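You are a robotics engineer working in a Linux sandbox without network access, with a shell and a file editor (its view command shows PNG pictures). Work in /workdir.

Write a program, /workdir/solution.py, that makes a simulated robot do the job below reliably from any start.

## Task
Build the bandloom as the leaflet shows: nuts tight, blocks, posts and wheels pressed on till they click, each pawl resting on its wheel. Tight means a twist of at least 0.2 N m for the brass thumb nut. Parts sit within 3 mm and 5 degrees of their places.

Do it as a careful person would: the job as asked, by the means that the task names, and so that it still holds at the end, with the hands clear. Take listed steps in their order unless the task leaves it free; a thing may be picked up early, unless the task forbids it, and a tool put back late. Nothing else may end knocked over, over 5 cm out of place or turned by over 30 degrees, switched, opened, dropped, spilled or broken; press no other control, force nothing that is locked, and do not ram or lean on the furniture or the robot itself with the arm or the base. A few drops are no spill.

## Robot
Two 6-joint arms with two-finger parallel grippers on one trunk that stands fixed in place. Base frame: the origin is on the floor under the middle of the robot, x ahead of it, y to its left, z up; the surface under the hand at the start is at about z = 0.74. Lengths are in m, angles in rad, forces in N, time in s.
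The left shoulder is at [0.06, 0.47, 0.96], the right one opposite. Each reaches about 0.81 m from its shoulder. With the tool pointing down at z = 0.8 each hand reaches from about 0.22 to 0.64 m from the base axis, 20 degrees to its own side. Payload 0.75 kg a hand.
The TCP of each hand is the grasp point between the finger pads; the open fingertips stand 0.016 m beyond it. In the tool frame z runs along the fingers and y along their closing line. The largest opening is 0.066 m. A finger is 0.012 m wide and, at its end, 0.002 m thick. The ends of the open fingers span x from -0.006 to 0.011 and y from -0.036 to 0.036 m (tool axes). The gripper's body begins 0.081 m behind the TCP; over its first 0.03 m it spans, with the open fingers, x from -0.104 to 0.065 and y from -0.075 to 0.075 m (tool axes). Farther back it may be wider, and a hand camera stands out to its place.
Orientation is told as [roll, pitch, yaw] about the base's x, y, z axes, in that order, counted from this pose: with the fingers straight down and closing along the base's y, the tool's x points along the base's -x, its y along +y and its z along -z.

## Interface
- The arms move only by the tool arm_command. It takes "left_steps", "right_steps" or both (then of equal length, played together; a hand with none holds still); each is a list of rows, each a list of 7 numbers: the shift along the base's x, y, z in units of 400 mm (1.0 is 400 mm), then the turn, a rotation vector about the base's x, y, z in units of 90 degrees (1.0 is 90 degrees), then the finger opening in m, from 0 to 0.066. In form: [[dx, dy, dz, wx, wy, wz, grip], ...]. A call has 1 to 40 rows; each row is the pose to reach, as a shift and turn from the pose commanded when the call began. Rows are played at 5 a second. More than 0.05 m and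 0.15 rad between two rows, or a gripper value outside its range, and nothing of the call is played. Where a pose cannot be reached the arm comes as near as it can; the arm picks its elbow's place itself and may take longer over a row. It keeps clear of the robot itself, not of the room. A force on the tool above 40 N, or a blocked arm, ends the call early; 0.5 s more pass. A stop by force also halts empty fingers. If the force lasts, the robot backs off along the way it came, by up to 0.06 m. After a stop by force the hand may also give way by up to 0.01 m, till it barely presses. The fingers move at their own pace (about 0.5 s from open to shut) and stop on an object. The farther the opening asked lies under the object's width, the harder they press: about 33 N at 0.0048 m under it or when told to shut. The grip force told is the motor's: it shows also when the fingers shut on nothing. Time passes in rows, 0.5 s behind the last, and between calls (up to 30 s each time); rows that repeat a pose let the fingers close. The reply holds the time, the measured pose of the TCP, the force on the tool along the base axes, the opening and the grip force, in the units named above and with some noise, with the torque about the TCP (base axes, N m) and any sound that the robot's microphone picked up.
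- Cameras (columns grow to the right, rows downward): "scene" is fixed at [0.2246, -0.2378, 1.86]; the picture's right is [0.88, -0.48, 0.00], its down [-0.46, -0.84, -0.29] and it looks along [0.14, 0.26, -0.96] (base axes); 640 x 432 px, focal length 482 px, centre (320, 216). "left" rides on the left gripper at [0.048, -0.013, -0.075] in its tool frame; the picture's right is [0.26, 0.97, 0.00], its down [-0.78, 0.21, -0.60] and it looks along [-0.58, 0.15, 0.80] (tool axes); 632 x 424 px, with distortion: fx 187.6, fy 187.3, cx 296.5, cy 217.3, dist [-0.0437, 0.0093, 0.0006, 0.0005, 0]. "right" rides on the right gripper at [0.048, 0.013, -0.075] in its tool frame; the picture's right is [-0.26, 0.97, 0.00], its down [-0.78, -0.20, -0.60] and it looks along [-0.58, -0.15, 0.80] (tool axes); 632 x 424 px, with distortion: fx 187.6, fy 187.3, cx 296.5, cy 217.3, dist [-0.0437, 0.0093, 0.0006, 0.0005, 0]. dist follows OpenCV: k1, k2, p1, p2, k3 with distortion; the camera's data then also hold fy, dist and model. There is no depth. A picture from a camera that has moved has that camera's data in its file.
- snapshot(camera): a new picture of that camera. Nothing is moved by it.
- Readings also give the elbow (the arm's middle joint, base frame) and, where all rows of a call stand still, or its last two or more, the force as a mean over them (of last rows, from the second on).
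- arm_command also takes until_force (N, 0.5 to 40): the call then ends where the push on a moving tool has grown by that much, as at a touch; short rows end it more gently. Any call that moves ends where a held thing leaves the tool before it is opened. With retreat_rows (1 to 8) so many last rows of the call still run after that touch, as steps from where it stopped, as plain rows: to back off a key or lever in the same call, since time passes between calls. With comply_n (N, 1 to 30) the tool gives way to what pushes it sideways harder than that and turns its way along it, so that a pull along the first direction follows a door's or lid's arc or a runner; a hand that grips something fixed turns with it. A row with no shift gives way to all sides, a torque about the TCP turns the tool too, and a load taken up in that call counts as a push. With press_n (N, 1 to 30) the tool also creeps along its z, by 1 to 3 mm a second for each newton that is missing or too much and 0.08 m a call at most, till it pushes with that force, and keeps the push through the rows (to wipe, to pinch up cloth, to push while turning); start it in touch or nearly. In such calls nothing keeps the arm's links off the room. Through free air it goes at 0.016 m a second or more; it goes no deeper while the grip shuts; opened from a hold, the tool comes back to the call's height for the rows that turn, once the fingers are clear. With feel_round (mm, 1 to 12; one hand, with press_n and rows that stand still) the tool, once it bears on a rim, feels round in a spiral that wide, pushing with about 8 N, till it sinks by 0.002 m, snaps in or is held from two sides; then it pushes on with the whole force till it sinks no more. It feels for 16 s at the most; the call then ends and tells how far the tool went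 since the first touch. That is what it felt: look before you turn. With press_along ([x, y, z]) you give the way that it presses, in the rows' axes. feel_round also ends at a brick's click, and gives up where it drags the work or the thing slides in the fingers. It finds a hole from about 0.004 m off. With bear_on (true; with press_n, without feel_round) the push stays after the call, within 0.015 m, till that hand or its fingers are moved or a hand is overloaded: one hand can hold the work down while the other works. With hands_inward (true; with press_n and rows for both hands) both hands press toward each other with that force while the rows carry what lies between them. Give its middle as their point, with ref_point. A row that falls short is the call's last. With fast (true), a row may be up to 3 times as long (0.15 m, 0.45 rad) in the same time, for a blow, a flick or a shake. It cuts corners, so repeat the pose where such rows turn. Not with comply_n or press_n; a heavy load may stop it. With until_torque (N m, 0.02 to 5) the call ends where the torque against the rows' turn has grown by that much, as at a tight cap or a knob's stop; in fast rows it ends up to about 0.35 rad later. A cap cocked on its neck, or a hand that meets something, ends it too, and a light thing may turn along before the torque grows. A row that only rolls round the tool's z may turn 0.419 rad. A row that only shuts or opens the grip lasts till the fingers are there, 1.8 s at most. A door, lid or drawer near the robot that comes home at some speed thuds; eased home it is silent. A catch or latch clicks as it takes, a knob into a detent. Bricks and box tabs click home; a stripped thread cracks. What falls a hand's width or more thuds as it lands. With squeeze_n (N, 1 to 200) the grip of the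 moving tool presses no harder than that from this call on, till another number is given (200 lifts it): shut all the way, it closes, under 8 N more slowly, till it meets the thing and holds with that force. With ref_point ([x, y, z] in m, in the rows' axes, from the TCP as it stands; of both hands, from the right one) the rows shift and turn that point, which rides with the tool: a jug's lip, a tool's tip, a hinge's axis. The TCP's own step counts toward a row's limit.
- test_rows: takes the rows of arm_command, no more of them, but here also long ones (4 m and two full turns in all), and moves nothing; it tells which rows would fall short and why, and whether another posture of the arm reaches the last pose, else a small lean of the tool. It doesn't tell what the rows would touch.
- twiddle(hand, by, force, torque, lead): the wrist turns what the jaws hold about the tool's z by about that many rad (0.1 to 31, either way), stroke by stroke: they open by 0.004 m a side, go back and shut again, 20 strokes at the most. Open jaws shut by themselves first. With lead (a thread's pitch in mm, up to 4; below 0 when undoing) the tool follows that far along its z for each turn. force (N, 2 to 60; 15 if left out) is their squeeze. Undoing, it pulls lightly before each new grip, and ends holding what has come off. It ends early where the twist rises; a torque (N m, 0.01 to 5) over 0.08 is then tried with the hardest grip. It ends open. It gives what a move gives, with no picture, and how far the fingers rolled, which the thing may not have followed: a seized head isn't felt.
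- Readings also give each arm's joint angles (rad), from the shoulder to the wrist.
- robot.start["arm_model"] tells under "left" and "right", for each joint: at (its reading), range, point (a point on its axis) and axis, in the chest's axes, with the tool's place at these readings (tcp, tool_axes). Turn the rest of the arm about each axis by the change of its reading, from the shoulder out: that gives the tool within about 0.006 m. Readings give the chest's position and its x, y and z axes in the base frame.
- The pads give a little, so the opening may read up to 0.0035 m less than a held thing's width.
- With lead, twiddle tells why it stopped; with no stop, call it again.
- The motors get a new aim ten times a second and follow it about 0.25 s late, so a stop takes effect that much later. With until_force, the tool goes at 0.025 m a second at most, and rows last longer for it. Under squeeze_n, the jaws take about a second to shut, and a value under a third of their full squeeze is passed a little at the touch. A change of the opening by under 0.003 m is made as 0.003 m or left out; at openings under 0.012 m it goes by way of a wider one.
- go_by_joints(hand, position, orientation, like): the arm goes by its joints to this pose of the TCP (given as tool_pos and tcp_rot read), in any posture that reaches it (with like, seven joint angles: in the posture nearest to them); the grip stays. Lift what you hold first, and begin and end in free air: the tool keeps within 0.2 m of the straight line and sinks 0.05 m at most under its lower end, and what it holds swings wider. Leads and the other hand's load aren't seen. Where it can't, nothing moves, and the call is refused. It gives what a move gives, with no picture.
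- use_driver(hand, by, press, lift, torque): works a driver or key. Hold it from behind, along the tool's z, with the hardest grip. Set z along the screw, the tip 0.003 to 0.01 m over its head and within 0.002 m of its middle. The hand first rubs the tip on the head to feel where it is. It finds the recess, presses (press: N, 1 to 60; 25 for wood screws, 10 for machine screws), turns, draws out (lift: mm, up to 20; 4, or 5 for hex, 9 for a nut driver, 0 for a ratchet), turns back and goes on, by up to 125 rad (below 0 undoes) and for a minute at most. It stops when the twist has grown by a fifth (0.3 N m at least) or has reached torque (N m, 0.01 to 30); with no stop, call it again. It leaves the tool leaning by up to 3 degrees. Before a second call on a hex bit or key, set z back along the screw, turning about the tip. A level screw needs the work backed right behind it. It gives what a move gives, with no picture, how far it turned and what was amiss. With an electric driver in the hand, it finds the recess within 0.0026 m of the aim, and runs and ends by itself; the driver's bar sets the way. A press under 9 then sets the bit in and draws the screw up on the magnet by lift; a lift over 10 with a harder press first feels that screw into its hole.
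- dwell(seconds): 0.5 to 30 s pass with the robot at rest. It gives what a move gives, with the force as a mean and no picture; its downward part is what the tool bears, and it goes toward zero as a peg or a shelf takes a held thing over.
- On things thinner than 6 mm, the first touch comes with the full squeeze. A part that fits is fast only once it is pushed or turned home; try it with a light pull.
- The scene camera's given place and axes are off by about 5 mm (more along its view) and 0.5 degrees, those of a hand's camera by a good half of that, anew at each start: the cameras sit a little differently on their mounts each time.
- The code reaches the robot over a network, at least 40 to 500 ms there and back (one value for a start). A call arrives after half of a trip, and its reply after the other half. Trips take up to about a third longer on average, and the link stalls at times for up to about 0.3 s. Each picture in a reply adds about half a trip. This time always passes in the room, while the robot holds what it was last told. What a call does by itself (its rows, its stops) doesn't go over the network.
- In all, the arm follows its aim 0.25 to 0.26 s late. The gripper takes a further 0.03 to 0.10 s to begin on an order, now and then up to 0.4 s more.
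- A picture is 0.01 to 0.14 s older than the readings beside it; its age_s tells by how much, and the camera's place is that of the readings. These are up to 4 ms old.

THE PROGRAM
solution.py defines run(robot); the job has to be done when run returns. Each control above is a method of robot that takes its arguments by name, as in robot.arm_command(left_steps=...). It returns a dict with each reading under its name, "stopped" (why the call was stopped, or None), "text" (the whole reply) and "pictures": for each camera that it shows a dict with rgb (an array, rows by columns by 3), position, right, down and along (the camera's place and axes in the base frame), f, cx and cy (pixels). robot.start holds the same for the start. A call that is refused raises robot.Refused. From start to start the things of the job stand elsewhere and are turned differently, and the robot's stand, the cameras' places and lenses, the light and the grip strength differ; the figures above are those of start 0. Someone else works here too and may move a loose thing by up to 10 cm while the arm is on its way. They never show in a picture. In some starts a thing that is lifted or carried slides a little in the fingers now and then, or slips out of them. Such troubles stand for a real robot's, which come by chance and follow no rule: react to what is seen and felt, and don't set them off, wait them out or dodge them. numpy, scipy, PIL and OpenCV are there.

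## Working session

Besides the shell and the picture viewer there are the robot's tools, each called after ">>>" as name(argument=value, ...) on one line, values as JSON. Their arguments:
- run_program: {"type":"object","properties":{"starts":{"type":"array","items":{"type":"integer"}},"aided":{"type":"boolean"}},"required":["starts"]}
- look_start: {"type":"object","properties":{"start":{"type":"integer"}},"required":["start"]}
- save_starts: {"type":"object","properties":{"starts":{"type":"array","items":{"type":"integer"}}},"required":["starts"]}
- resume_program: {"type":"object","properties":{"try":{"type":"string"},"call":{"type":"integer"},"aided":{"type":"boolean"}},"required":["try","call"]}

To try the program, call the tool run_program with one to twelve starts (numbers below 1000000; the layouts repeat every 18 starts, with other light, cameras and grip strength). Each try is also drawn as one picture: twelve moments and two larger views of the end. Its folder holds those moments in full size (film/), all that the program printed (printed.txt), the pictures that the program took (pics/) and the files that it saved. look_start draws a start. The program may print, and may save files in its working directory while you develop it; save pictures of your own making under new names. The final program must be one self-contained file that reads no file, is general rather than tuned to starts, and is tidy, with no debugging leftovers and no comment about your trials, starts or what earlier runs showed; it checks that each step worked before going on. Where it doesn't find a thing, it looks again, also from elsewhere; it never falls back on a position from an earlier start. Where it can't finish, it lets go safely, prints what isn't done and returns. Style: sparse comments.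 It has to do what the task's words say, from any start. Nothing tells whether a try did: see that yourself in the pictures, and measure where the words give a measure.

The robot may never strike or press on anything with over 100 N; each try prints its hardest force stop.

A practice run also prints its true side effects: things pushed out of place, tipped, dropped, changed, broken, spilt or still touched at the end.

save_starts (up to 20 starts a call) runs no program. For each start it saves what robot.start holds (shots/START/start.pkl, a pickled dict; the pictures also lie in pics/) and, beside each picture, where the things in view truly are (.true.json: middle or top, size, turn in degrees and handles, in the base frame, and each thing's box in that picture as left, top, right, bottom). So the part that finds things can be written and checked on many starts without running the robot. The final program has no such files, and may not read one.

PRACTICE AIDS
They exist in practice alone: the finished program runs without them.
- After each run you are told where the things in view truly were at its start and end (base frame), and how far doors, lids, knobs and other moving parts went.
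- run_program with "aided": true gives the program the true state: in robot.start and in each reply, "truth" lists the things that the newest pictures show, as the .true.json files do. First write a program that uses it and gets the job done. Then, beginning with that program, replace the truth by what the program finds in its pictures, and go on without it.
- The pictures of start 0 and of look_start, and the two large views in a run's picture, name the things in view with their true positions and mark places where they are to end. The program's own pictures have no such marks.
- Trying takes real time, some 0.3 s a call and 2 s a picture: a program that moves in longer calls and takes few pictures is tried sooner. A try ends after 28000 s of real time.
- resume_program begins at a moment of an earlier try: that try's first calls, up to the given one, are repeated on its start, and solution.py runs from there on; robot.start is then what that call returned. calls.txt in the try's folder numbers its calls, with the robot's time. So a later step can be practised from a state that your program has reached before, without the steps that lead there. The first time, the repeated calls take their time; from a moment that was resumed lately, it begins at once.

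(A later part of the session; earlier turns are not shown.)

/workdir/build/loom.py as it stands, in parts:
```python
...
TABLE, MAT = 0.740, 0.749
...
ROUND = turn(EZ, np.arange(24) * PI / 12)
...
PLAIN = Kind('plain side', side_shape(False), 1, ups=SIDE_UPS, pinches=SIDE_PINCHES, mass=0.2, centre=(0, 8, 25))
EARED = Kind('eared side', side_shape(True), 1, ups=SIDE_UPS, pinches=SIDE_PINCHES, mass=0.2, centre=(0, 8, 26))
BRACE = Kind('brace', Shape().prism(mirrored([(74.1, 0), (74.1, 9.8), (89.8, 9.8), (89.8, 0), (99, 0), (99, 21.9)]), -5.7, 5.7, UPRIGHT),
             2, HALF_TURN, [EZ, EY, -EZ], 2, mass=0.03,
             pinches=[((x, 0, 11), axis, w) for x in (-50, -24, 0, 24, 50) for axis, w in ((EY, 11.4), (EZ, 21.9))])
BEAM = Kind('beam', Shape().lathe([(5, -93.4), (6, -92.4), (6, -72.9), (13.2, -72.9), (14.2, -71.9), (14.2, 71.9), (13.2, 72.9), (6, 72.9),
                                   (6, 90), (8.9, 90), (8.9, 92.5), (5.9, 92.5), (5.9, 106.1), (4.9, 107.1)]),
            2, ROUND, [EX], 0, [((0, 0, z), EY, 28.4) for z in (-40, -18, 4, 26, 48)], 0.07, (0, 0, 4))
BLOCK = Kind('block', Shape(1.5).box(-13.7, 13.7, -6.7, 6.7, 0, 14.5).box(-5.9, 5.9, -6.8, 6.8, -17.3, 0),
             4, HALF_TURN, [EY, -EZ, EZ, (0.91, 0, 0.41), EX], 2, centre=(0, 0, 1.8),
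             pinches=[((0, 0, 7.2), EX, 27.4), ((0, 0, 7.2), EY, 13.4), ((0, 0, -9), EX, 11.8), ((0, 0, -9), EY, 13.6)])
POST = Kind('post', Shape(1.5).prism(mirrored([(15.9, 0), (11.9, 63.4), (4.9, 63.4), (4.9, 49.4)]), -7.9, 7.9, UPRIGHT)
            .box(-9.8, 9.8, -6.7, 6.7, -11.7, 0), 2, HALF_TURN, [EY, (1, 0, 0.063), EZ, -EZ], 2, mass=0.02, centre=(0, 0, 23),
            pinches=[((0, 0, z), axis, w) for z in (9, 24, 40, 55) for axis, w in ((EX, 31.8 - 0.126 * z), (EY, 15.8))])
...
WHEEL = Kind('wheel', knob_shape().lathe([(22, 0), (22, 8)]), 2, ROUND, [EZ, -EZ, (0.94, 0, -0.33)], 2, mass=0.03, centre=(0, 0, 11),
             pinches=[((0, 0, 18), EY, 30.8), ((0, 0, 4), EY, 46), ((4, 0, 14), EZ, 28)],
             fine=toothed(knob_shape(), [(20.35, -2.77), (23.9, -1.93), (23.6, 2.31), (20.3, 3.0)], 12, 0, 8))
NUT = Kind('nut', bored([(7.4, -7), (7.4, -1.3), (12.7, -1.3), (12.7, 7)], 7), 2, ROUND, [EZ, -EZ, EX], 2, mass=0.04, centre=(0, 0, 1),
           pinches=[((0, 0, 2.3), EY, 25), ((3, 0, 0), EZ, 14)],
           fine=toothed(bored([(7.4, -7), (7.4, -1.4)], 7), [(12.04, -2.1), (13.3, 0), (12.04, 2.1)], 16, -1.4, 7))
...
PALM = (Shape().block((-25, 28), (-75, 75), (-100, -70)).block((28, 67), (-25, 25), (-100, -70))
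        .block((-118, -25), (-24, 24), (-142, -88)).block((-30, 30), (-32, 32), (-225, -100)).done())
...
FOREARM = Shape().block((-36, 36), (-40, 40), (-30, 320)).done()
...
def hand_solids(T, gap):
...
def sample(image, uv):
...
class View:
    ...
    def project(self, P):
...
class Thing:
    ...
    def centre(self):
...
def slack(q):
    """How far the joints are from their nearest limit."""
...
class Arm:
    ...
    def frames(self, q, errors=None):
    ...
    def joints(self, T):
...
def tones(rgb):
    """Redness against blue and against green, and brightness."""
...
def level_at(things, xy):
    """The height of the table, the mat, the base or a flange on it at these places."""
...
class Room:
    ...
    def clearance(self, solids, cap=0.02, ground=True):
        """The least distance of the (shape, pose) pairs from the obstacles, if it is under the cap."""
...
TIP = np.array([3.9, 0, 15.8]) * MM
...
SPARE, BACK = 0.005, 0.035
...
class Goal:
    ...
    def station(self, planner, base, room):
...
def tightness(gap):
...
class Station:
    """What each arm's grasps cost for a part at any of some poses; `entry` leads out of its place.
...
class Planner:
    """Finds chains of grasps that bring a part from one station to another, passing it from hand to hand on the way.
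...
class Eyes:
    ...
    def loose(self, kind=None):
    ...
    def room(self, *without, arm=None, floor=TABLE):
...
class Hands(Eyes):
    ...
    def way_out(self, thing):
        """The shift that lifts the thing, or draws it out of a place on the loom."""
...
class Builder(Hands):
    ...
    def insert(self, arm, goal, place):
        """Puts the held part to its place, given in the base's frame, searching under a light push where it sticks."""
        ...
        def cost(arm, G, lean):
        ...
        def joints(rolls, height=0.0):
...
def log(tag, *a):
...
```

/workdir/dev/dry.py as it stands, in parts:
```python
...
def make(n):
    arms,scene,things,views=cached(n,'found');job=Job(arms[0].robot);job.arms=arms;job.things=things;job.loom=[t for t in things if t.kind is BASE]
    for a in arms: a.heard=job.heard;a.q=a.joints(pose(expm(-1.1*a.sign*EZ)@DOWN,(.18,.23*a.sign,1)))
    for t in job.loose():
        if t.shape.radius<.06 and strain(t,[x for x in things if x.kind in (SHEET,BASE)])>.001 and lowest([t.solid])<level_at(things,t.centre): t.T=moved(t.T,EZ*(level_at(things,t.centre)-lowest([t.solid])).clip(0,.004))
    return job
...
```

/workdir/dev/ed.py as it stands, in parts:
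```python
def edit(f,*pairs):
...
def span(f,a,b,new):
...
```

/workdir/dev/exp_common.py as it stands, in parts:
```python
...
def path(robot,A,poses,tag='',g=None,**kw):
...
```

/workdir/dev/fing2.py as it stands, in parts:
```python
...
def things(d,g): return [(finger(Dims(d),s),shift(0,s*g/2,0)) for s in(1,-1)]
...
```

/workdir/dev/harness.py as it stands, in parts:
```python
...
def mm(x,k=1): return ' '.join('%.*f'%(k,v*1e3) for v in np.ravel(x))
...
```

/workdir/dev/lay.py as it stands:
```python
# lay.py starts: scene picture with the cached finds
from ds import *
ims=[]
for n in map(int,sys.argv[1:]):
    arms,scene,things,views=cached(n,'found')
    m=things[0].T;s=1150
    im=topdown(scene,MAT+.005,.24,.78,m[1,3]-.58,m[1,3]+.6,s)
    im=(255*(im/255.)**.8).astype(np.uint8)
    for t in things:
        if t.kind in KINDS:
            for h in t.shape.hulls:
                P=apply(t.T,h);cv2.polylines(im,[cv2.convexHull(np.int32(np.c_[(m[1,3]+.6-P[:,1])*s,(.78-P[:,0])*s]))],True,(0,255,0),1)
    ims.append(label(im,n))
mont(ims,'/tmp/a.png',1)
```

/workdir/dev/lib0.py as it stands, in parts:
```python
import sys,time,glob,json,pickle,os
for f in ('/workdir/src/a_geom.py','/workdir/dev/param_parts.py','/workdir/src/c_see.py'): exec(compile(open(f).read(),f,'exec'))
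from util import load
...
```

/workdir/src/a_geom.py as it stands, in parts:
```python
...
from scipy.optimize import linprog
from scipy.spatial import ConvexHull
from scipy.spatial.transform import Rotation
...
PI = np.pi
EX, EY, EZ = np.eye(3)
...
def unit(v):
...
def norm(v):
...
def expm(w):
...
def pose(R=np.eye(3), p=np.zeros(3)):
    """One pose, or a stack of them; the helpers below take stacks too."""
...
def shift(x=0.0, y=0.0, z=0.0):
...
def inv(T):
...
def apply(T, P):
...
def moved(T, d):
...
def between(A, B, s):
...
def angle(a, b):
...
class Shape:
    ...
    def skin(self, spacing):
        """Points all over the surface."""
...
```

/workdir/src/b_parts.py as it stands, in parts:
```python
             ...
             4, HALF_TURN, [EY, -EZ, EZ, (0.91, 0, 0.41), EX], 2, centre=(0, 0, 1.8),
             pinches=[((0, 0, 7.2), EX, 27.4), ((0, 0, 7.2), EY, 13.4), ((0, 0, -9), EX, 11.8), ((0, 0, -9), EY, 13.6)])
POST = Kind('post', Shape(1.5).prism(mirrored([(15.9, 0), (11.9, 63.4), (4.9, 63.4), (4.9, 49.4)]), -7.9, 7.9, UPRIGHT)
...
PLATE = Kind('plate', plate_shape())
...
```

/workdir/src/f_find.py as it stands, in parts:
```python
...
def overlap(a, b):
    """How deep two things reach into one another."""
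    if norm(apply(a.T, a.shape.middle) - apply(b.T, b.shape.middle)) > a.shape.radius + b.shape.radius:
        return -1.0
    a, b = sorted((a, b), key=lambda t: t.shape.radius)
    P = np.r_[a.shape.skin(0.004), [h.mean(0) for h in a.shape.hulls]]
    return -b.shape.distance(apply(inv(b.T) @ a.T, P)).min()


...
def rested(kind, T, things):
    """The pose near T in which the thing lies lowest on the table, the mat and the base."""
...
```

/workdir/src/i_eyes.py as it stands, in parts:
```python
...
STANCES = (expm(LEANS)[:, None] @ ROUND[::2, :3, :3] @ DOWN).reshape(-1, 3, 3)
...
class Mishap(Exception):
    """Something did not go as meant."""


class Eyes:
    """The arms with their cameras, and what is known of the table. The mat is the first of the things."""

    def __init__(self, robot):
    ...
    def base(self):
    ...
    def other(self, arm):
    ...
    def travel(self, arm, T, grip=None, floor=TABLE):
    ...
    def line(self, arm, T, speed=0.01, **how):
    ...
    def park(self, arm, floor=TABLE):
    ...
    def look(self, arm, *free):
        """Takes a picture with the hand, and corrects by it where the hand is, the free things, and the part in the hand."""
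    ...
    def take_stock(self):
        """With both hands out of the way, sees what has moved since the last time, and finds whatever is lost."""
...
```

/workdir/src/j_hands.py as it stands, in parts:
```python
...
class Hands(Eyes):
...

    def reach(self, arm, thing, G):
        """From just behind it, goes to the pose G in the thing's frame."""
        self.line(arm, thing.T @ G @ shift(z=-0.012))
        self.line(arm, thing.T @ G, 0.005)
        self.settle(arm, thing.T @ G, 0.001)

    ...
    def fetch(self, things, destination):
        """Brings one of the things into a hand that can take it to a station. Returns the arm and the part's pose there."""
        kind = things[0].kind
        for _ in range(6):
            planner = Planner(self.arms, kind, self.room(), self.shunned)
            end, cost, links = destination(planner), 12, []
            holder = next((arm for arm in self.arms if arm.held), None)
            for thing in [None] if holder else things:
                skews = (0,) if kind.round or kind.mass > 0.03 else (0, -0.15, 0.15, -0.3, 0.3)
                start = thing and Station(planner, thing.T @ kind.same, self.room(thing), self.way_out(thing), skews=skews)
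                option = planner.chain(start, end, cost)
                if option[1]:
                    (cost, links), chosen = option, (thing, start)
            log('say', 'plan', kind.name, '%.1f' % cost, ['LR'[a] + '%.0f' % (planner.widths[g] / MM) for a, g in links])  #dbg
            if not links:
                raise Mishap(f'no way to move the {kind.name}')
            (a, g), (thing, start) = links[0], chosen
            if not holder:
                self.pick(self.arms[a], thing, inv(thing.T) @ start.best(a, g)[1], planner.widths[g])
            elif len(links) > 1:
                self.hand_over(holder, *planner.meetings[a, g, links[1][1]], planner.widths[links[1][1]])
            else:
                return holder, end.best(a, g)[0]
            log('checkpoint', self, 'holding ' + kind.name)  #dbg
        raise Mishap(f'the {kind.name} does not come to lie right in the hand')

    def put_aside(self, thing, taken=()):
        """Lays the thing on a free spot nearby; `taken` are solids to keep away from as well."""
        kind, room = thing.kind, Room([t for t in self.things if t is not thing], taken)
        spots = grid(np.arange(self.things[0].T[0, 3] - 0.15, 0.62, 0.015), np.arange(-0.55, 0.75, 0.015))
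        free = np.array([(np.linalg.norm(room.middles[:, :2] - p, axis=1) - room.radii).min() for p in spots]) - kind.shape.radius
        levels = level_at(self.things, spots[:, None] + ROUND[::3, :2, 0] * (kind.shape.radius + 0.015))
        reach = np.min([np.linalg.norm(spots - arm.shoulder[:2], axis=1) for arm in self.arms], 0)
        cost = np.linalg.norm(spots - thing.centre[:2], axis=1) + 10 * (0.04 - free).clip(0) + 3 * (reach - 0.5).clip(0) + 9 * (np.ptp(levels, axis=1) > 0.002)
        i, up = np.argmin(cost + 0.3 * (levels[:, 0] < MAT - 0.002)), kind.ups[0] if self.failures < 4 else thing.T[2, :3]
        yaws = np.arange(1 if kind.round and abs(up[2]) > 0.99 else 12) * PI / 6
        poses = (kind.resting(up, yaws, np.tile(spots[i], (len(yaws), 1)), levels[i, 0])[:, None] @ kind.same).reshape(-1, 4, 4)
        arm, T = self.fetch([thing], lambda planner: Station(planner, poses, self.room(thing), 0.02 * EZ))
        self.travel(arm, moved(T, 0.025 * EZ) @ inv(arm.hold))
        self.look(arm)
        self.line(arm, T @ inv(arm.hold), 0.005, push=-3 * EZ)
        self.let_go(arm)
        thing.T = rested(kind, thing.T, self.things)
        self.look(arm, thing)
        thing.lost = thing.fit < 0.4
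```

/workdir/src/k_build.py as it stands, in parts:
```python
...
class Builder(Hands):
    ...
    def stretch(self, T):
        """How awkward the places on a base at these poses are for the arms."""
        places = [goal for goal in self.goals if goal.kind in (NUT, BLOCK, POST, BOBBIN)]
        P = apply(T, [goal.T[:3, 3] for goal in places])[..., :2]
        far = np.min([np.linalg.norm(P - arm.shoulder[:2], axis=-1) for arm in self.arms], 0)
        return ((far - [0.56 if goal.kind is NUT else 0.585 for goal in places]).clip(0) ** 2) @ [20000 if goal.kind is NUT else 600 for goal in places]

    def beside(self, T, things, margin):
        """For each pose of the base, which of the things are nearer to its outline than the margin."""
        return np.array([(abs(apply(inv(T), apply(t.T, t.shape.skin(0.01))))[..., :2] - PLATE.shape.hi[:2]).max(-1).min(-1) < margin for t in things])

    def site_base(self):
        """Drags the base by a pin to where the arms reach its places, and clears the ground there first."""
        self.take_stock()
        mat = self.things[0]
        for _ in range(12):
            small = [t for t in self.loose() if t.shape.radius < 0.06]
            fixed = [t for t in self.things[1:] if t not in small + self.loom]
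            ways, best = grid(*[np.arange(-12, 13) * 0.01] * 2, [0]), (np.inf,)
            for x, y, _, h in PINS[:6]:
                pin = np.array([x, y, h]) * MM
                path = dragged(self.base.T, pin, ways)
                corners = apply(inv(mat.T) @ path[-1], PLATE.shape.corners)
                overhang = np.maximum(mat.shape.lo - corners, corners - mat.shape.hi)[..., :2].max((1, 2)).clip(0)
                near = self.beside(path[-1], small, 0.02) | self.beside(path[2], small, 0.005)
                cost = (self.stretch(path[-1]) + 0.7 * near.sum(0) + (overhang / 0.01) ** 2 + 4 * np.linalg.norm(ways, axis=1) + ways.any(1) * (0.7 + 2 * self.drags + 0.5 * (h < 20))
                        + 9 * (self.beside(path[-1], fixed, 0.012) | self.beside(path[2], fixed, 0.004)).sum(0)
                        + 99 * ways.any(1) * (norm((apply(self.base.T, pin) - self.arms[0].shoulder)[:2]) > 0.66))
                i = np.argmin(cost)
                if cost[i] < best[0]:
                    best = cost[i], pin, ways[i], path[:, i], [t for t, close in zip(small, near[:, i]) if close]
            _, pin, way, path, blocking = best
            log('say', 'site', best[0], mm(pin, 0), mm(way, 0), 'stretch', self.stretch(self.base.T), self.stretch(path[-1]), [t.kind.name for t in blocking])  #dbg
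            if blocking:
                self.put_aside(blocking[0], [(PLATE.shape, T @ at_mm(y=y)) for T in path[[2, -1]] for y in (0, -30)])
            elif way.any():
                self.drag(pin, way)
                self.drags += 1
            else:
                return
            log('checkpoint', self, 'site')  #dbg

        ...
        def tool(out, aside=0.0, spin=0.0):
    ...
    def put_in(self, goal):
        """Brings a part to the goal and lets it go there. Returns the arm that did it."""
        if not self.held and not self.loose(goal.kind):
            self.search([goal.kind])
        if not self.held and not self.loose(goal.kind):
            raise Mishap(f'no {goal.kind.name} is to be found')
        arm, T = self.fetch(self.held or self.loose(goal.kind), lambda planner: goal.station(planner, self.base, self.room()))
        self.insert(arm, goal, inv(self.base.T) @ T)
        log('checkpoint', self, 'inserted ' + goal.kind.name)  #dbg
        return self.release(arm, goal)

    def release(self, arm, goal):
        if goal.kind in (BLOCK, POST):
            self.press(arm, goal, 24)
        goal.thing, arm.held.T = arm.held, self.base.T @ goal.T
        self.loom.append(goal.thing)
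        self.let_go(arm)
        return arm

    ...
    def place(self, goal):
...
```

```bash
cd /workdir; python - <<'E'
import sys;sys.path.insert(0,'dev')
from ed import *
span('src/j_hands.py',"        free = np.array([(np.linalg.norm(room.middles","        yaws = np.arange(1 if kind.round",
"""        free = KDTree(np.concatenate(room.patches)[:, :2]).query(spots)[0] - kind.shape.radius
        rings = np.pad(spots, ((0, 0), (0, 1)))[:, None] + ROUND[::3, :3, 0] * (kind.shape.radius + 0.015)
        rings[..., 2] = levels = level_at(self.things, rings)
        mottled = tones(sample(self.scene.rgb, self.scene.project(rings.reshape(-1, 3)))).reshape(rings.shape).std(1) @ (2, 2, 1)
        reach = np.min([np.linalg.norm(spots - arm.shoulder[:2], axis=1) for arm in self.arms], 0)
        i = np.argmin(np.linalg.norm(spots - thing.centre[:2], axis=1) + 10 * (0.04 - free).clip(0) + 100 * (0.015 - free).clip(0)
                      + 3 * (reach - 0.5).clip(0) + 9 * (np.ptp(levels, axis=1) > 0.002) + mottled * (levels[:, 0] < MAT - 0.002))
        log('say', 'aside', spots[i], mm(free[i]), '%.2f' % mottled[i], levels[i, 0])  #dbg
        up = kind.ups[0] if self.failures < 4 else thing.T[2, :3]
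""")
edit('src/a_geom.py',"from scipy.spatial import ConvexHull","from scipy.spatial import ConvexHull, KDTree")
edit('dev/dry.py',"job.arms=arms;job.things=things;","job.arms=arms;job.things=things;job.scene=scene;")
E
cat dev/ed.py; sed -n 118,145p src/j_hands.py; python build.py dev/x_j.py; cd dev; (python dry.py 11 12 15 > /tmp/o1.txt 2>&1 &  python dry.py 6 8 17 > /tmp/o2.txt 2>&1; wait); cat /tmp/o1.txt /tmp/o2.txt; grep -h "aside\|^\S* site" /tmp/dry11.txt /tmp/dry6.txt
```

```text
def edit(f,*pairs):
    f='/workdir/'+f;s=open(f).read()
    for a,b in zip(pairs[::2],pairs[1::2]):
        assert s.count(a)==1,(f,a,s.count(a))
        s=s.replace(a,b)
    open(f,'w').write(s)
def span(f,a,b,new):
    f='/workdir/'+f;s=open(f).read();assert s.count(a)==1,(f,a,s.count(a))
    i=s.index(a);j=s.index(b,i+1) if b else len(s)
    open(f,'w').write(s[:i]+new+s[j:])

    def put_aside(self, thing, taken=()):
        """Lays the thing on a free spot nearby; `taken` are solids to keep away from as well."""
        kind, room = thing.kind, Room([t for t in self.things if t is not thing], taken)
        spots = grid(np.arange(self.things[0].T[0, 3] - 0.15, 0.62, 0.015), np.arange(-0.55, 0.75, 0.015))
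        free = KDTree(np.concatenate(room.patches)[:, :2]).query(spots)[0] - kind.shape.radius
        rings = np.pad(spots, ((0, 0), (0, 1)))[:, None] + ROUND[::3, :3, 0] * (kind.shape.radius + 0.015)
        rings[..., 2] = levels = level_at(self.things, rings)
        mottled = tones(sample(self.scene.rgb, self.scene.project(rings.reshape(-1, 3)))).reshape(rings.shape).std(1) @ (2, 2, 1)
        reach = np.min([np.linalg.norm(spots - arm.shoulder[:2], axis=1) for arm in self.arms], 0)
        i = np.argmin(np.linalg.norm(spots - thing.centre[:2], axis=1) + 10 * (0.04 - free).clip(0) + 100 * (0.015 - free).clip(0)
                      + 3 * (reach - 0.5).clip(0) + 9 * (np.ptp(levels, axis=1) > 0.002) + mottled * (levels[:, 0] < MAT - 0.002))
        log('say', 'aside', spots[i], mm(free[i]), '%.2f' % mottled[i], levels[i, 0])  #dbg
        up = kind.ups[0] if self.failures < 4 else thing.T[2, :3]
        yaws = np.arange(1 if kind.round and abs(up[2]) > 0.99 else 12) * PI / 6
        poses = (kind.resting(up, yaws, np.tile(spots[i], (len(yaws), 1)), levels[i, 0])[:, None] @ kind.same).reshape(-1, 4, 4)
        arm, T = self.fetch([thing], lambda planner: Station(planner, poses, self.room(thing), 0.02 * EZ))
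        self.travel(arm, moved(T, 0.025 * EZ) @ inv(arm.hold))
        self.look(arm)
        self.line(arm, T @ inv(arm.hold), 0.005, push=-3 * EZ)
        self.let_go(arm)
        thing.T = rested(kind, thing.T, self.things)
        self.look(arm, thing)
        thing.lost = thing.fit < 0.4
11 52s 823 6157 207 base [0.435 0.107] -92 str 3.1 site 6 closes 36 oor 0 []
12 36s 749 5697 183 base [0.476 0.194] -110 str 0.4 site 2 closes 32 oor 0 ['no way to move the block', 'no way to move the block', 'no way to move the block', 'no way to move the block', 'no way to move the block', 'GAVE UP block [ 0.58 -0.23  0.75][0. 1. 0.]']
15 34s 764 5715 190 base [0.467 0.222] -97 str 0.0 site 4 closes 33 oor 0 ['no way to move the block', 'no way to move the block', 'no way to move the block', 'no way to move the block', 'no way to move the block', 'GAVE UP block [ 0.42 -0.03  0.76][-0.  1.  0.]']
6 42s 800 5825 197 base [0.453 0.211] -92 str 0.0 site 4 closes 34 oor 0 []
8 30s 736 5459 179 base [0.482 0.211] -95 str 0.7 site 3 closes 30 oor 0 ['no way to move the block', 'no way to move the block', 'no way to move the block', 'no way to move the block', 'no way to move the block', 'GAVE UP block [ 0.41 -0.19  0.76][ 0.1  0.8 -0.6]']
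17 40s 739 5501 181 base [0.484 0.229] -173 str 0.6 site 2 closes 33 oor 0 ['no way to move the wheel', 'no way to move the wheel', 'no way to move the wheel', 'no way to move the wheel', 'no way to move the wheel', 'GAVE UP wheel [ 0.3  -0.09  0.76][ 0.3 -0.   1. ]', 'no way to move the post', 'no way to move the post', 'no way to move the post', 'no way to move the post', 'no way to move the post', 'GAVE UP post [ 0.68 -0.23  0.75][-0.3  0.9 -0. ]']
[0] site 7.01154599394131 0 -61 21 -90 10 0 stretch 70.2892726699398 3.1006944067557254 ['nut', 'wheel', 'nut', 'block']
[0] aside [0.3548 0.335 ] 37.1 0.11 0.7482747893238162
[0] site 6.3115459939413086 0 -61 21 -90 10 0 stretch 70.2892726699398 3.1006944067557254 ['wheel', 'nut', 'block']
[0] aside [0.3998 0.305 ] 13.9 0.27 0.7482747893238162
[0] site 5.611545993941309 0 -61 21 -90 10 0 stretch 70.2892726699398 3.1006944067557254 ['nut', 'block']
[0] aside [0.3548 0.455 ] 31.8 0.64 0.7482747893238162
[0] site 4.911545993941309 0 -61 21 -90 10 0 stretch 70.2892726699398 3.1006944067557254 ['block']
[0] aside [ 0.4298 -0.4   ] 42.7 0.09 0.74
[0] site 4.211545993941309 0 -61 21 -90 10 0 stretch 70.2892726699398 3.1006944067557254 []
[0] site 3.148191410979831 -70 -76 8 0 0 0 stretch 3.1038706560050966 3.1038706560050966 []
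[0] site 2.394725933695314 0 -61 21 -70 10 0 stretch 5.194902489025419 0.011883221220695463 ['wheel', 'wheel']
[0] aside [0.3525 0.575 ] 38.7 0.75 0.748474715910591
[0] site 1.6947259336953144 0 -61 21 -70 10 0 stretch 5.194902489025419 0.011883221220695463 ['wheel']
[0] aside [ 0.3375 -0.325 ] 81.6 0.10 0.74
[0] site 0.9947259336953145 0 -61 21 -70 10 0 stretch 5.194902489025419 0.011883221220695463 []
[0] site 0.011725784286607963 -70 -76 8 0 0 0 stretch 0.011725784286607963 0.011725784286607963 []
```

```bash
cd /workdir/dev; python lay.py 12 15 8 17; python - <<'E'
import cv2
im=cv2.imread('/tmp/a.png');print(im.shape)
h=im.shape[0]//4
cv2.imwrite('/tmp/a1.png',im[:2*h]);cv2.imwrite('/tmp/a2.png',im[2*h:])
E
```

```text
(2484, 1357, 3)
```

View /tmp/a1.png

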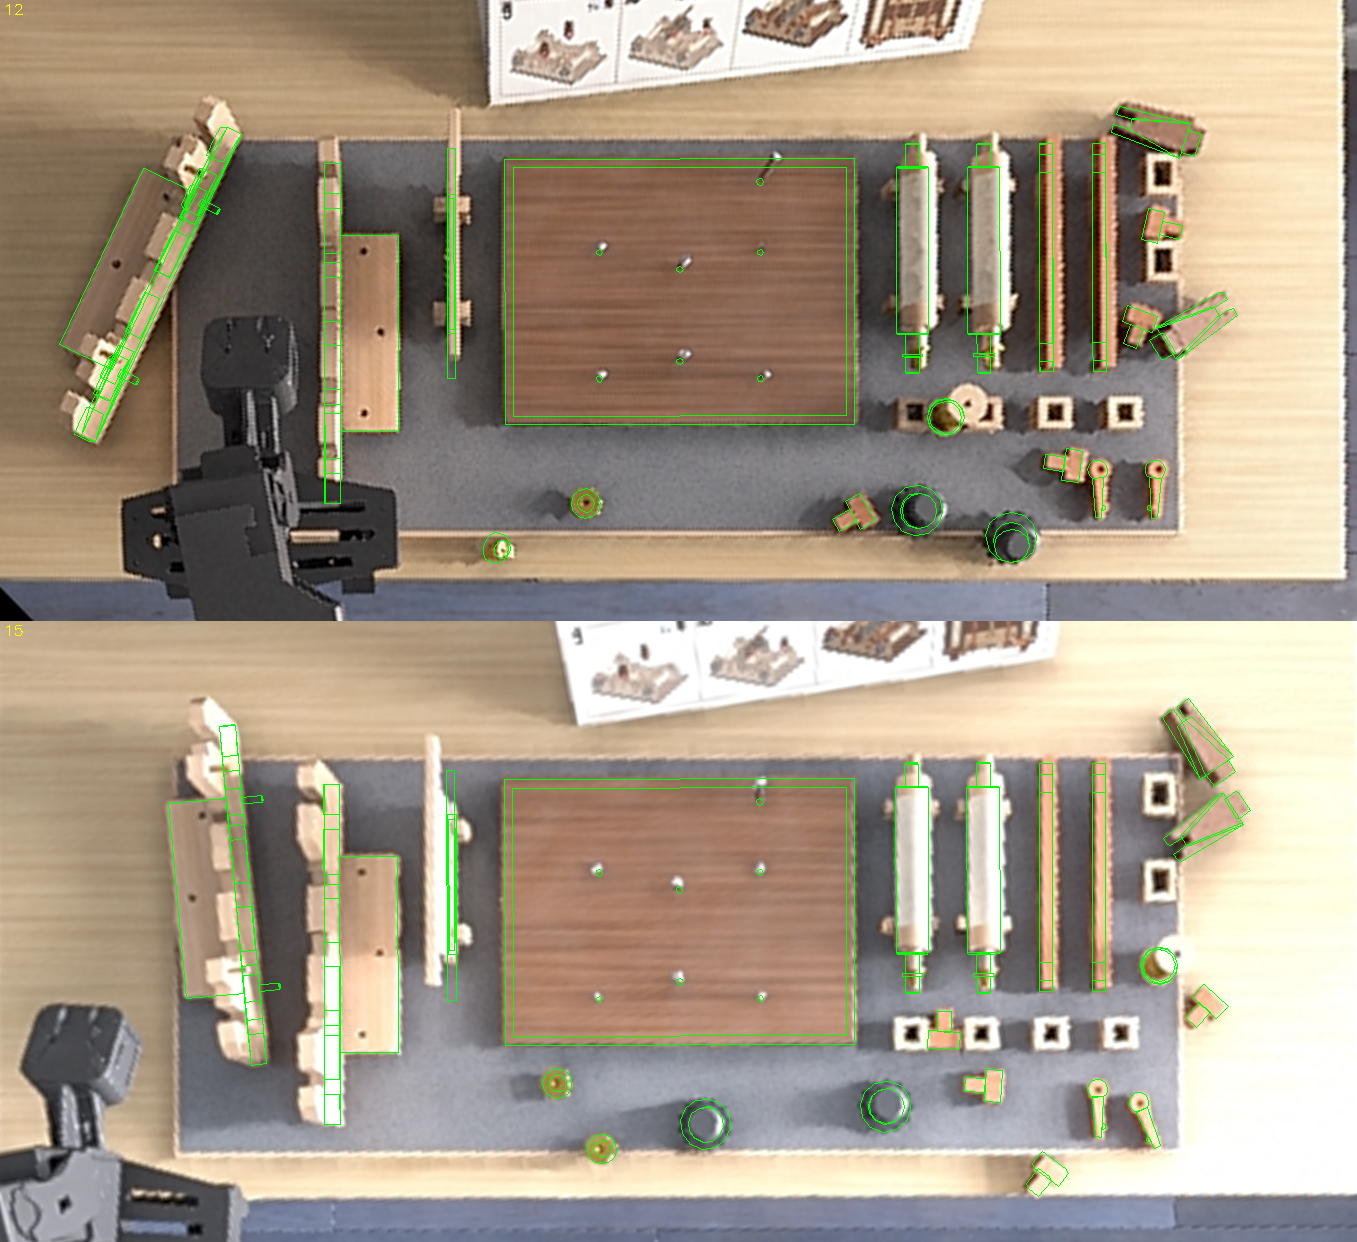

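View /tmp/a2.png

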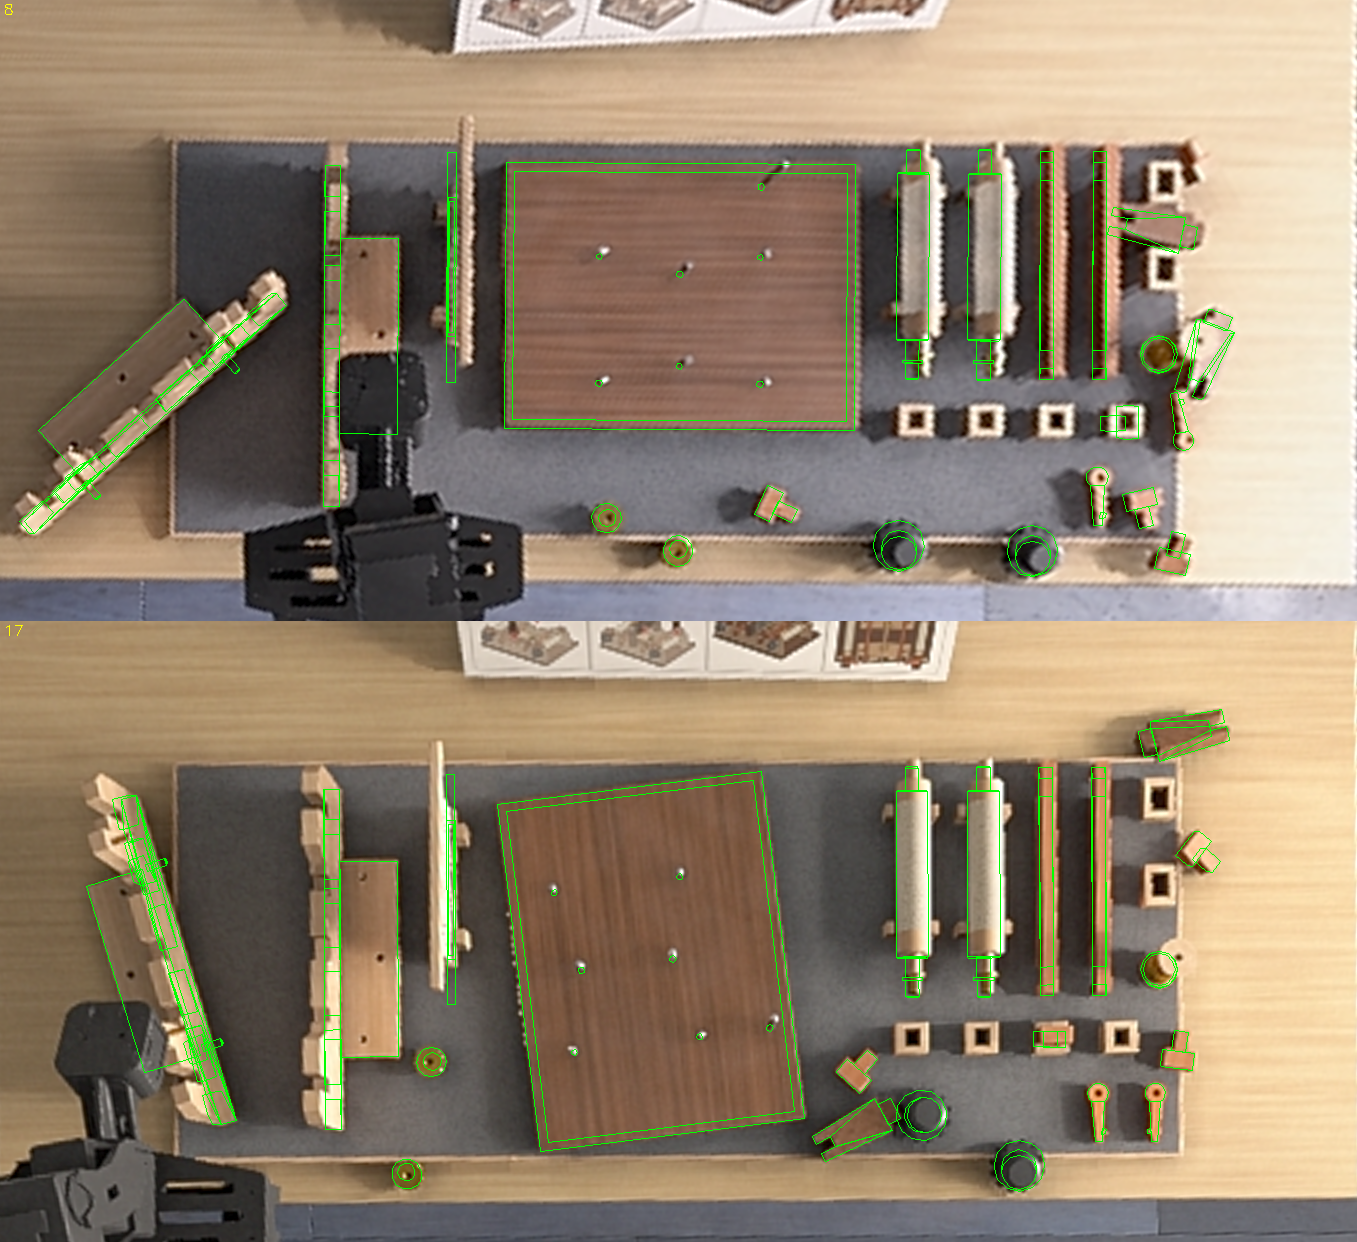

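```bash
cd /workdir/dev; cat > t_no.py <<'E'
from dry import *
def probe(n,kind,xy):
    job=make(n);t=min(job.loose(kind),key=lambda t:norm(t.centre[:2]-xy))
    job.things=[x for x in job.things if x is t or x.kind not in (BEAM,BRACE,PLAIN,EARED,NUT)]
    pl=Planner(job.arms,kind,job.room(),[])
    skews = (0,) if kind.round or kind.mass > 0.03 else (0, -0.15, 0.15, -0.3, 0.3)
    st=Station(pl,t.T@kind.same,job.room(t),job.way_out(t),skews=skews)
    print(n,kind.name,t.centre,'finite guess',np.isfinite(st.cost).sum((1,2)))
    rows=[]
    for a,s,g in zip(*np.nonzero(np.isfinite(st.cost))):
        T,arm,w=st.tools[s,g],job.arms[a],pl.widths[g]
        c=[st.room.clearance(hand_solids(T,w+2*sp)[1:],.01,False) for sp in (SPARE,.003,0)]
        c+=[st.room.clearance(hand_solids(moved(T, st.entry * 0.7), w)[1:],.01,False)]
        c+=[st.room.clearance([b],.015) for b in [(PALM, T), (PALM, moved(T, st.entry * 1.4)), (PALM, T @ shift(z=-BACK)), (FOREARM, arm.frames(arm.joints(T))[1])]]
        rows.append((min(c[:4]+[x-.005 for x in c[4:]]),a,w,st.cost[a,s,g],np.degrees(angle(T[:3,2],-EZ)),c))
    for r in sorted(rows,key=lambda r:-r[0])[:5]: print('  ',r[1],'w %.0f cost %.2f tilt %.0f'%(r[2]*1e3,r[3],r[4]),loom.mm(r[5]))
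probe(12,BLOCK,(.58,-.23));probe(15,BLOCK,(.42,-.03));probe(17,WHEEL,(.3,-.09));probe(17,POST,(.68,-.23))
E
python t_no.py
```

```text
12 block [ 0.5821 -0.2322  0.7549] finite guess [ 0 50]
   1 w 12 cost 1.47 tilt 18 -1.3 -0.8 2.0 10.0 15.0 15.0 15.0 15.0
   1 w 12 cost 1.63 tilt 31 -1.4 -1.0 1.7 10.0 15.0 15.0 15.0 15.0
   1 w 12 cost 1.59 tilt 18 -1.5 -0.9 1.8 10.0 15.0 15.0 15.0 15.0
   1 w 27 cost 0.23 tilt 1 -1.8 -0.4 -1.9 10.0 15.0 15.0 15.0 15.0
   1 w 27 cost 0.06 tilt 15 -1.9 -0.5 -1.9 10.0 15.0 15.0 15.0 15.0
15 block [ 0.421  -0.0308  0.7561] finite guess [26 50]
   1 w 12 cost 0.20 tilt 3 -1.4 0.1 2.9 10.0 15.0 15.0 15.0 15.0
   1 w 12 cost 0.29 tilt 3 -2.0 -0.2 2.5 10.0 15.0 15.0 15.0 15.0
   1 w 27 cost 0.13 tilt 3 -2.1 -1.6 -1.7 8.2 15.0 15.0 15.0 15.0
   0 w 27 cost 1.39 tilt 29 -2.2 -2.3 -0.6 4.7 15.0 15.0 15.0 15.0
   1 w 27 cost 1.40 tilt 29 -2.2 -2.3 -0.6 4.7 15.0 15.0 15.0 15.0
17 wheel [ 0.3045 -0.0916  0.7561] finite guess [162 444]
   0 w 31 cost 0.35 tilt 19 10.0 10.0 10.0 10.0 15.0 15.0 15.0 15.0
   0 w 31 cost 0.37 tilt 19 10.0 10.0 10.0 10.0 15.0 15.0 15.0 15.0
   0 w 31 cost 0.34 tilt 9 10.0 10.0 10.0 10.0 15.0 15.0 15.0 15.0
   0 w 31 cost 0.32 tilt 9 10.0 10.0 10.0 10.0 15.0 15.0 15.0 15.0
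   0 w 31 cost 0.39 tilt 19 10.0 10.0 10.0 10.0 15.0 15.0 15.0 15.0
17 post [ 0.6804 -0.2317  0.7528] finite guess [0 0]
```

```bash
cd /workdir; python - <<'E'
import sys;sys.path.insert(0,'dev')
from ed import *
edit('src/b_parts.py',"((0, 0, -9), EX, 11.8), ((0, 0, -9), EY, 13.6)])","((0, 0, -9), EX, 11.8), ((0, 0, -9), EY, 13.6), ((0, 0, -1.4), EZ, 31.8)])")
edit('src/i_eyes.py','''    """Something did not go as meant."""
''','''    """Something did not go as meant."""


class Stuck(Mishap):
    """No grasp will do."""
''')
edit('src/j_hands.py',"raise Mishap(f'no way to move the {kind.name}')","raise Stuck(f'no way to move the {kind.name}')",
"""        arm, T = self.fetch([thing], lambda planner: Station(planner, poses, self.room(thing), 0.02 * EZ))
""","""        try:
            arm, T = self.fetch([thing], lambda planner: Station(planner, poses, self.room(thing), 0.02 * EZ))
        except Stuck:
            if thing.in_hand:
                raise
            return self.shove(thing)
""",
"reach = np.min([np.linalg.norm(spots - arm.shoulder[:2], axis=1) for arm in self.arms], 0)\n        i = np.argmin(","i = np.argmin(",
"3 * (reach - 0.5).clip(0)","3 * (self.far(spots) - 0.5).clip(0)",
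"""    def reach(self, arm, thing, G):""",'''    def far(self, P):
        """How far the points lie from the nearer shoulder."""
        return np.min([np.linalg.norm(P[..., :2] - arm.shoulder[:2], axis=-1) for arm in self.arms], 0)

    def reach(self, arm, thing, G):''')
open('src/j_hands.py','a').write('''
    def shove(self, thing):
        """Pushes a thing that cannot be taken as it lies to freer or nearer ground, with shut fingertips."""
        P, room, rest, best = apply(thing.T, thing.shape.skin(0.004)), self.room(), self.room(thing), (np.inf,)
        for _ in range(4000):
            way, length = expm(self.rng.uniform(0, 2 * PI) * EZ)[0], self.rng.uniform(0.025, 0.07)
            lane = P[abs((P - thing.centre) @ np.cross(EZ, way)) < 0.006]
            tips = thing.centre + np.outer(np.linspace(-0.015, length, 6) + ((lane - thing.centre) @ way).min(initial=0), way)
            tips[:, 2] = level_at(self.things, tips[:, None] + ROUND[::6, :3, 0] * 0.008).max() + 0.004
            tools, end = pose(self.rng.choice(STANCES), tips) @ pose(p=-TIP), moved(thing.T, length * way)
            arm = max(self.arms, key=lambda arm: slack(arm.joints(tools[0])))
            if (slack(arm.joints(np.r_[tools, tools @ shift(z=-BACK)])).min() > 0.05 and tips[0, 2] < lane[:, 2].max(initial=0) - 0.004
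                    and level_at(self.things, P + length * way).max() <= level_at(self.things, P).max() and end[0, 3] > min(0.3, thing.T[0, 3])):
                gap = min([room.clearance(hand_solids(tools[0], 0), 0.004)] + [rest.clearance(hand_solids(T, 0), 0.004) for T in tools[1:]])
                free = [rest.clearance([(thing.shape, T)], ground=False) for T in (between(thing.T, end, 0.5), end)]
                cost = tightness(gap) - 50 * sum(free) + 20 * max(self.far(apply(end, thing.kind.centre)) - 0.55, 0) + 0.5 * angle(tools[0, :3, 2], -EZ)
                best = min(best, (cost, arm, inv(thing.T) @ tools[0], tips[-1] - tips[0], end), key=lambda option: option[0])
        if best[0] == np.inf:
            raise Mishap(f'the {thing.kind.name} cannot be got at')
        _, arm, G, way, end = best
        log('say', 'shove', thing.kind.name, '%.2f' % best[0], mm(way, 0), 'tilt %.2f' % angle((thing.T @ G)[:3, 2], -EZ))  #dbg
        self.park(self.other(arm))
        self.travel(arm, thing.T @ G @ shift(z=-BACK), 0.0)
        self.look(arm)
        self.reach(arm, thing, G)
        thing.T, thing.lost = rested(thing.kind, end, self.things), True
        self.line(arm, moved(arm.tool(), way), 0.005)
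        self.line(arm, moved(arm.tool(), -0.005 * unit(way)) @ shift(z=-BACK))
''')
edit('src/k_build.py',"""        P = apply(T, [goal.T[:3, 3] for goal in places])[..., :2]
        far = np.min([np.linalg.norm(P - arm.shoulder[:2], axis=-1) for arm in self.arms], 0)
""","""        far = self.far(apply(T, [goal.T[:3, 3] for goal in places]))
""",
'''        """For each pose of the base, which of the things are nearer to its outline than the margin."""
        return np.array([(abs(apply(inv(T), apply(t.T, t.shape.skin(0.01))))[..., :2] - PLATE.shape.hi[:2]).max(-1).min(-1) < margin for t in things])
''','''        """For each pose of the base, which of the things are nearer than the margin to its outline or to the wheels' way."""
        def distance(P):
            x, y, z = np.moveaxis(P, -1, 0)
            return np.maximum(abs(x) - PLATE.shape.hi[0], np.maximum(y, -y - 0.055 * (z > 0.025)) - PLATE.shape.hi[1]).min(-1)

        return np.array([distance(apply(inv(T), apply(t.T, t.shape.skin(0.01)))) < margin for t in things])
''',"for y in (0, -30)])","for y in (0, -55)])",
"""        self.take_stock()
        mat = self.things[0]
        for _ in range(12):
""","""        mat = self.things[0]
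        for _ in range(12):
            self.take_stock()
""",
"""        arm, T = self.fetch(self.held or self.loose(goal.kind), lambda planner: goal.station(planner, self.base, self.room()))
""","""        try:
            arm, T = self.fetch(self.held or self.loose(goal.kind), lambda planner: goal.station(planner, self.base, self.room()))
        except Stuck:
            self.make_way(goal)
            raise
""",
"""    def release(self, arm, goal):""",'''    def make_way(self, goal):
        """When no grasp will do: looks again, then moves the part, and in turn with that what lies near it or its place."""
        thing = self.rng.choice(self.held or self.loose(goal.kind))
        near = [t for t in self.loose() if t is not thing and max(overlap(t, thing), overlap(t, Thing(goal.kind, self.base.T @ goal.T))) > -0.03]
        if not self.failures and not self.held:
            thing.lost = True
            self.duds.append(thing.centre)
        else:
            self.put_aside(self.rng.choice(near) if near and self.failures % 3 == 0 and not self.held else thing)

    def release(self, arm, goal):''')
edit('src/f_find.py','''    if norm(apply(a.T, a.shape.middle) - apply(b.T, b.shape.middle)) > a.shape.radius + b.shape.radius:
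        return -1.0
''','''    apart = norm(apply(a.T, a.shape.middle) - apply(b.T, b.shape.middle)) - a.shape.radius - b.shape.radius
    if apart > 0:
        return -apart
''')
E
python build.py dev/x_j.py; cd dev; (python dry.py 12 15 9 > /tmp/o1.txt 2>&1 &  python dry.py 17 1 2 > /tmp/o2.txt 2>&1; wait); cat /tmp/o1.txt /tmp/o2.txt; grep -h "aside\|^\S* site\|shove" /tmp/dry17.txt; grep -h "plan block" /tmp/dry12.txt /tmp/dry15.txt
```

```text
12 39s 802 6179 196 base [0.476 0.194] -110 str 0.4 site 2 closes 35 oor 0 []
15 34s 817 6205 203 base [0.467 0.222] -97 str 0.0 site 4 closes 36 oor 0 []
9 38s 758 5618 196 base [0.482 0.197] -6 str 2.8 site 4 closes 35 oor 0 ['no way for the left arm', 'no way for the left arm', 'no way for the left arm', 'no way for the left arm', 'no way for the left arm', 'GAVE UP wheel [0.58 0.06 0.81][-0.  1.  0.]', 'no way for the left arm']
17 43s 777 5932 189 base [0.471 0.204] 175 str 0.7 site 3 closes 32 oor 0 ['no way to move the post', 'no way to move the post', 'no way to move the post', 'no way to move the post', 'no way to move the post', 'GAVE UP post [ 0.73 -0.3   0.75][-0.  1. -0.]']
1 29s 805 6116 199 base [0.481 0.207] -89 str 1.1 site 5 closes 34 oor 0 []
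2 43s 847 6419 216 base [0.497 0.172] -97 str 4.1 site 6 closes 39 oor 0 []
[0] site 3.1326633760397 -70 34 8 -20 -40 0 stretch 0.5989993200053797 0.7083637382129225 ['post']
[0] aside [ 0.4724 -0.31  ] 40.5 0.09 0.74
[0] site 2.4326633760396996 -70 34 8 -20 -40 0 stretch 0.5989993200053797 0.7083637382129225 []
[0] site 1.039051411171076 -70 -76 8 0 0 0 stretch 0.7182678319417758 0.7182678319417758 []
[0] aside [ 0.5324 -0.325 ] 58.9 0.10 0.74
[0] shove post 1.22 14 -68 0 tilt 0.60
[0] aside [ 0.5324 -0.325 ] 58.9 0.10 0.74
[0] shove post 1.05 27 -38 0 tilt 0.85
[0] aside [ 0.5324 -0.325 ] 58.9 0.10 0.74
[0] shove post 1.73 32 -45 0 tilt 0.60
[0] aside [ 0.5324 -0.325 ] 58.9 0.10 0.74
[0] shove post 1.86 -5 62 0 tilt 0.60
[0] plan block 3.4 ['R12', 'L13']
[0] plan block 2.7 ['R12', 'L13']
[0] plan block 0.2 ['L13']
[0] plan block 3.6 ['R32', 'L27']
[0] plan block 3.4 ['R32', 'L27']
[0] plan block 0.5 ['L27']
[0] plan block 3.6 ['R27', 'L13']
[0] plan block 3.1 ['R27', 'L13']
[0] plan block 0.2 ['L13']
[0] plan block 7.7 ['R32', 'L27', 'R13']
[0] plan block 7.2 ['R32', 'L27', 'R13']
[0] plan block 4.5 ['L27', 'R13']
[0] plan block 1.4 ['R13']
[0] plan block 3.2 ['R12', 'L27']
[0] plan block 3.0 ['R12', 'L27']
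[0] plan block 0.2 ['L27']
[0] plan block 3.8 ['R12', 'L27']
[0] plan block 3.1 ['R12', 'L27']
[0] plan block 0.5 ['L27']
[0] plan block 4.5 ['R27', 'L13']
[0] plan block 2.9 ['R27', 'L13']
[0] plan block 0.2 ['L13']
[0] plan block 7.6 ['R32', 'L27', 'R13']
[0] plan block 7.2 ['R32', 'L27', 'R13']
[0] plan block 4.5 ['L27', 'R13']
[0] plan block 1.4 ['R13']
```

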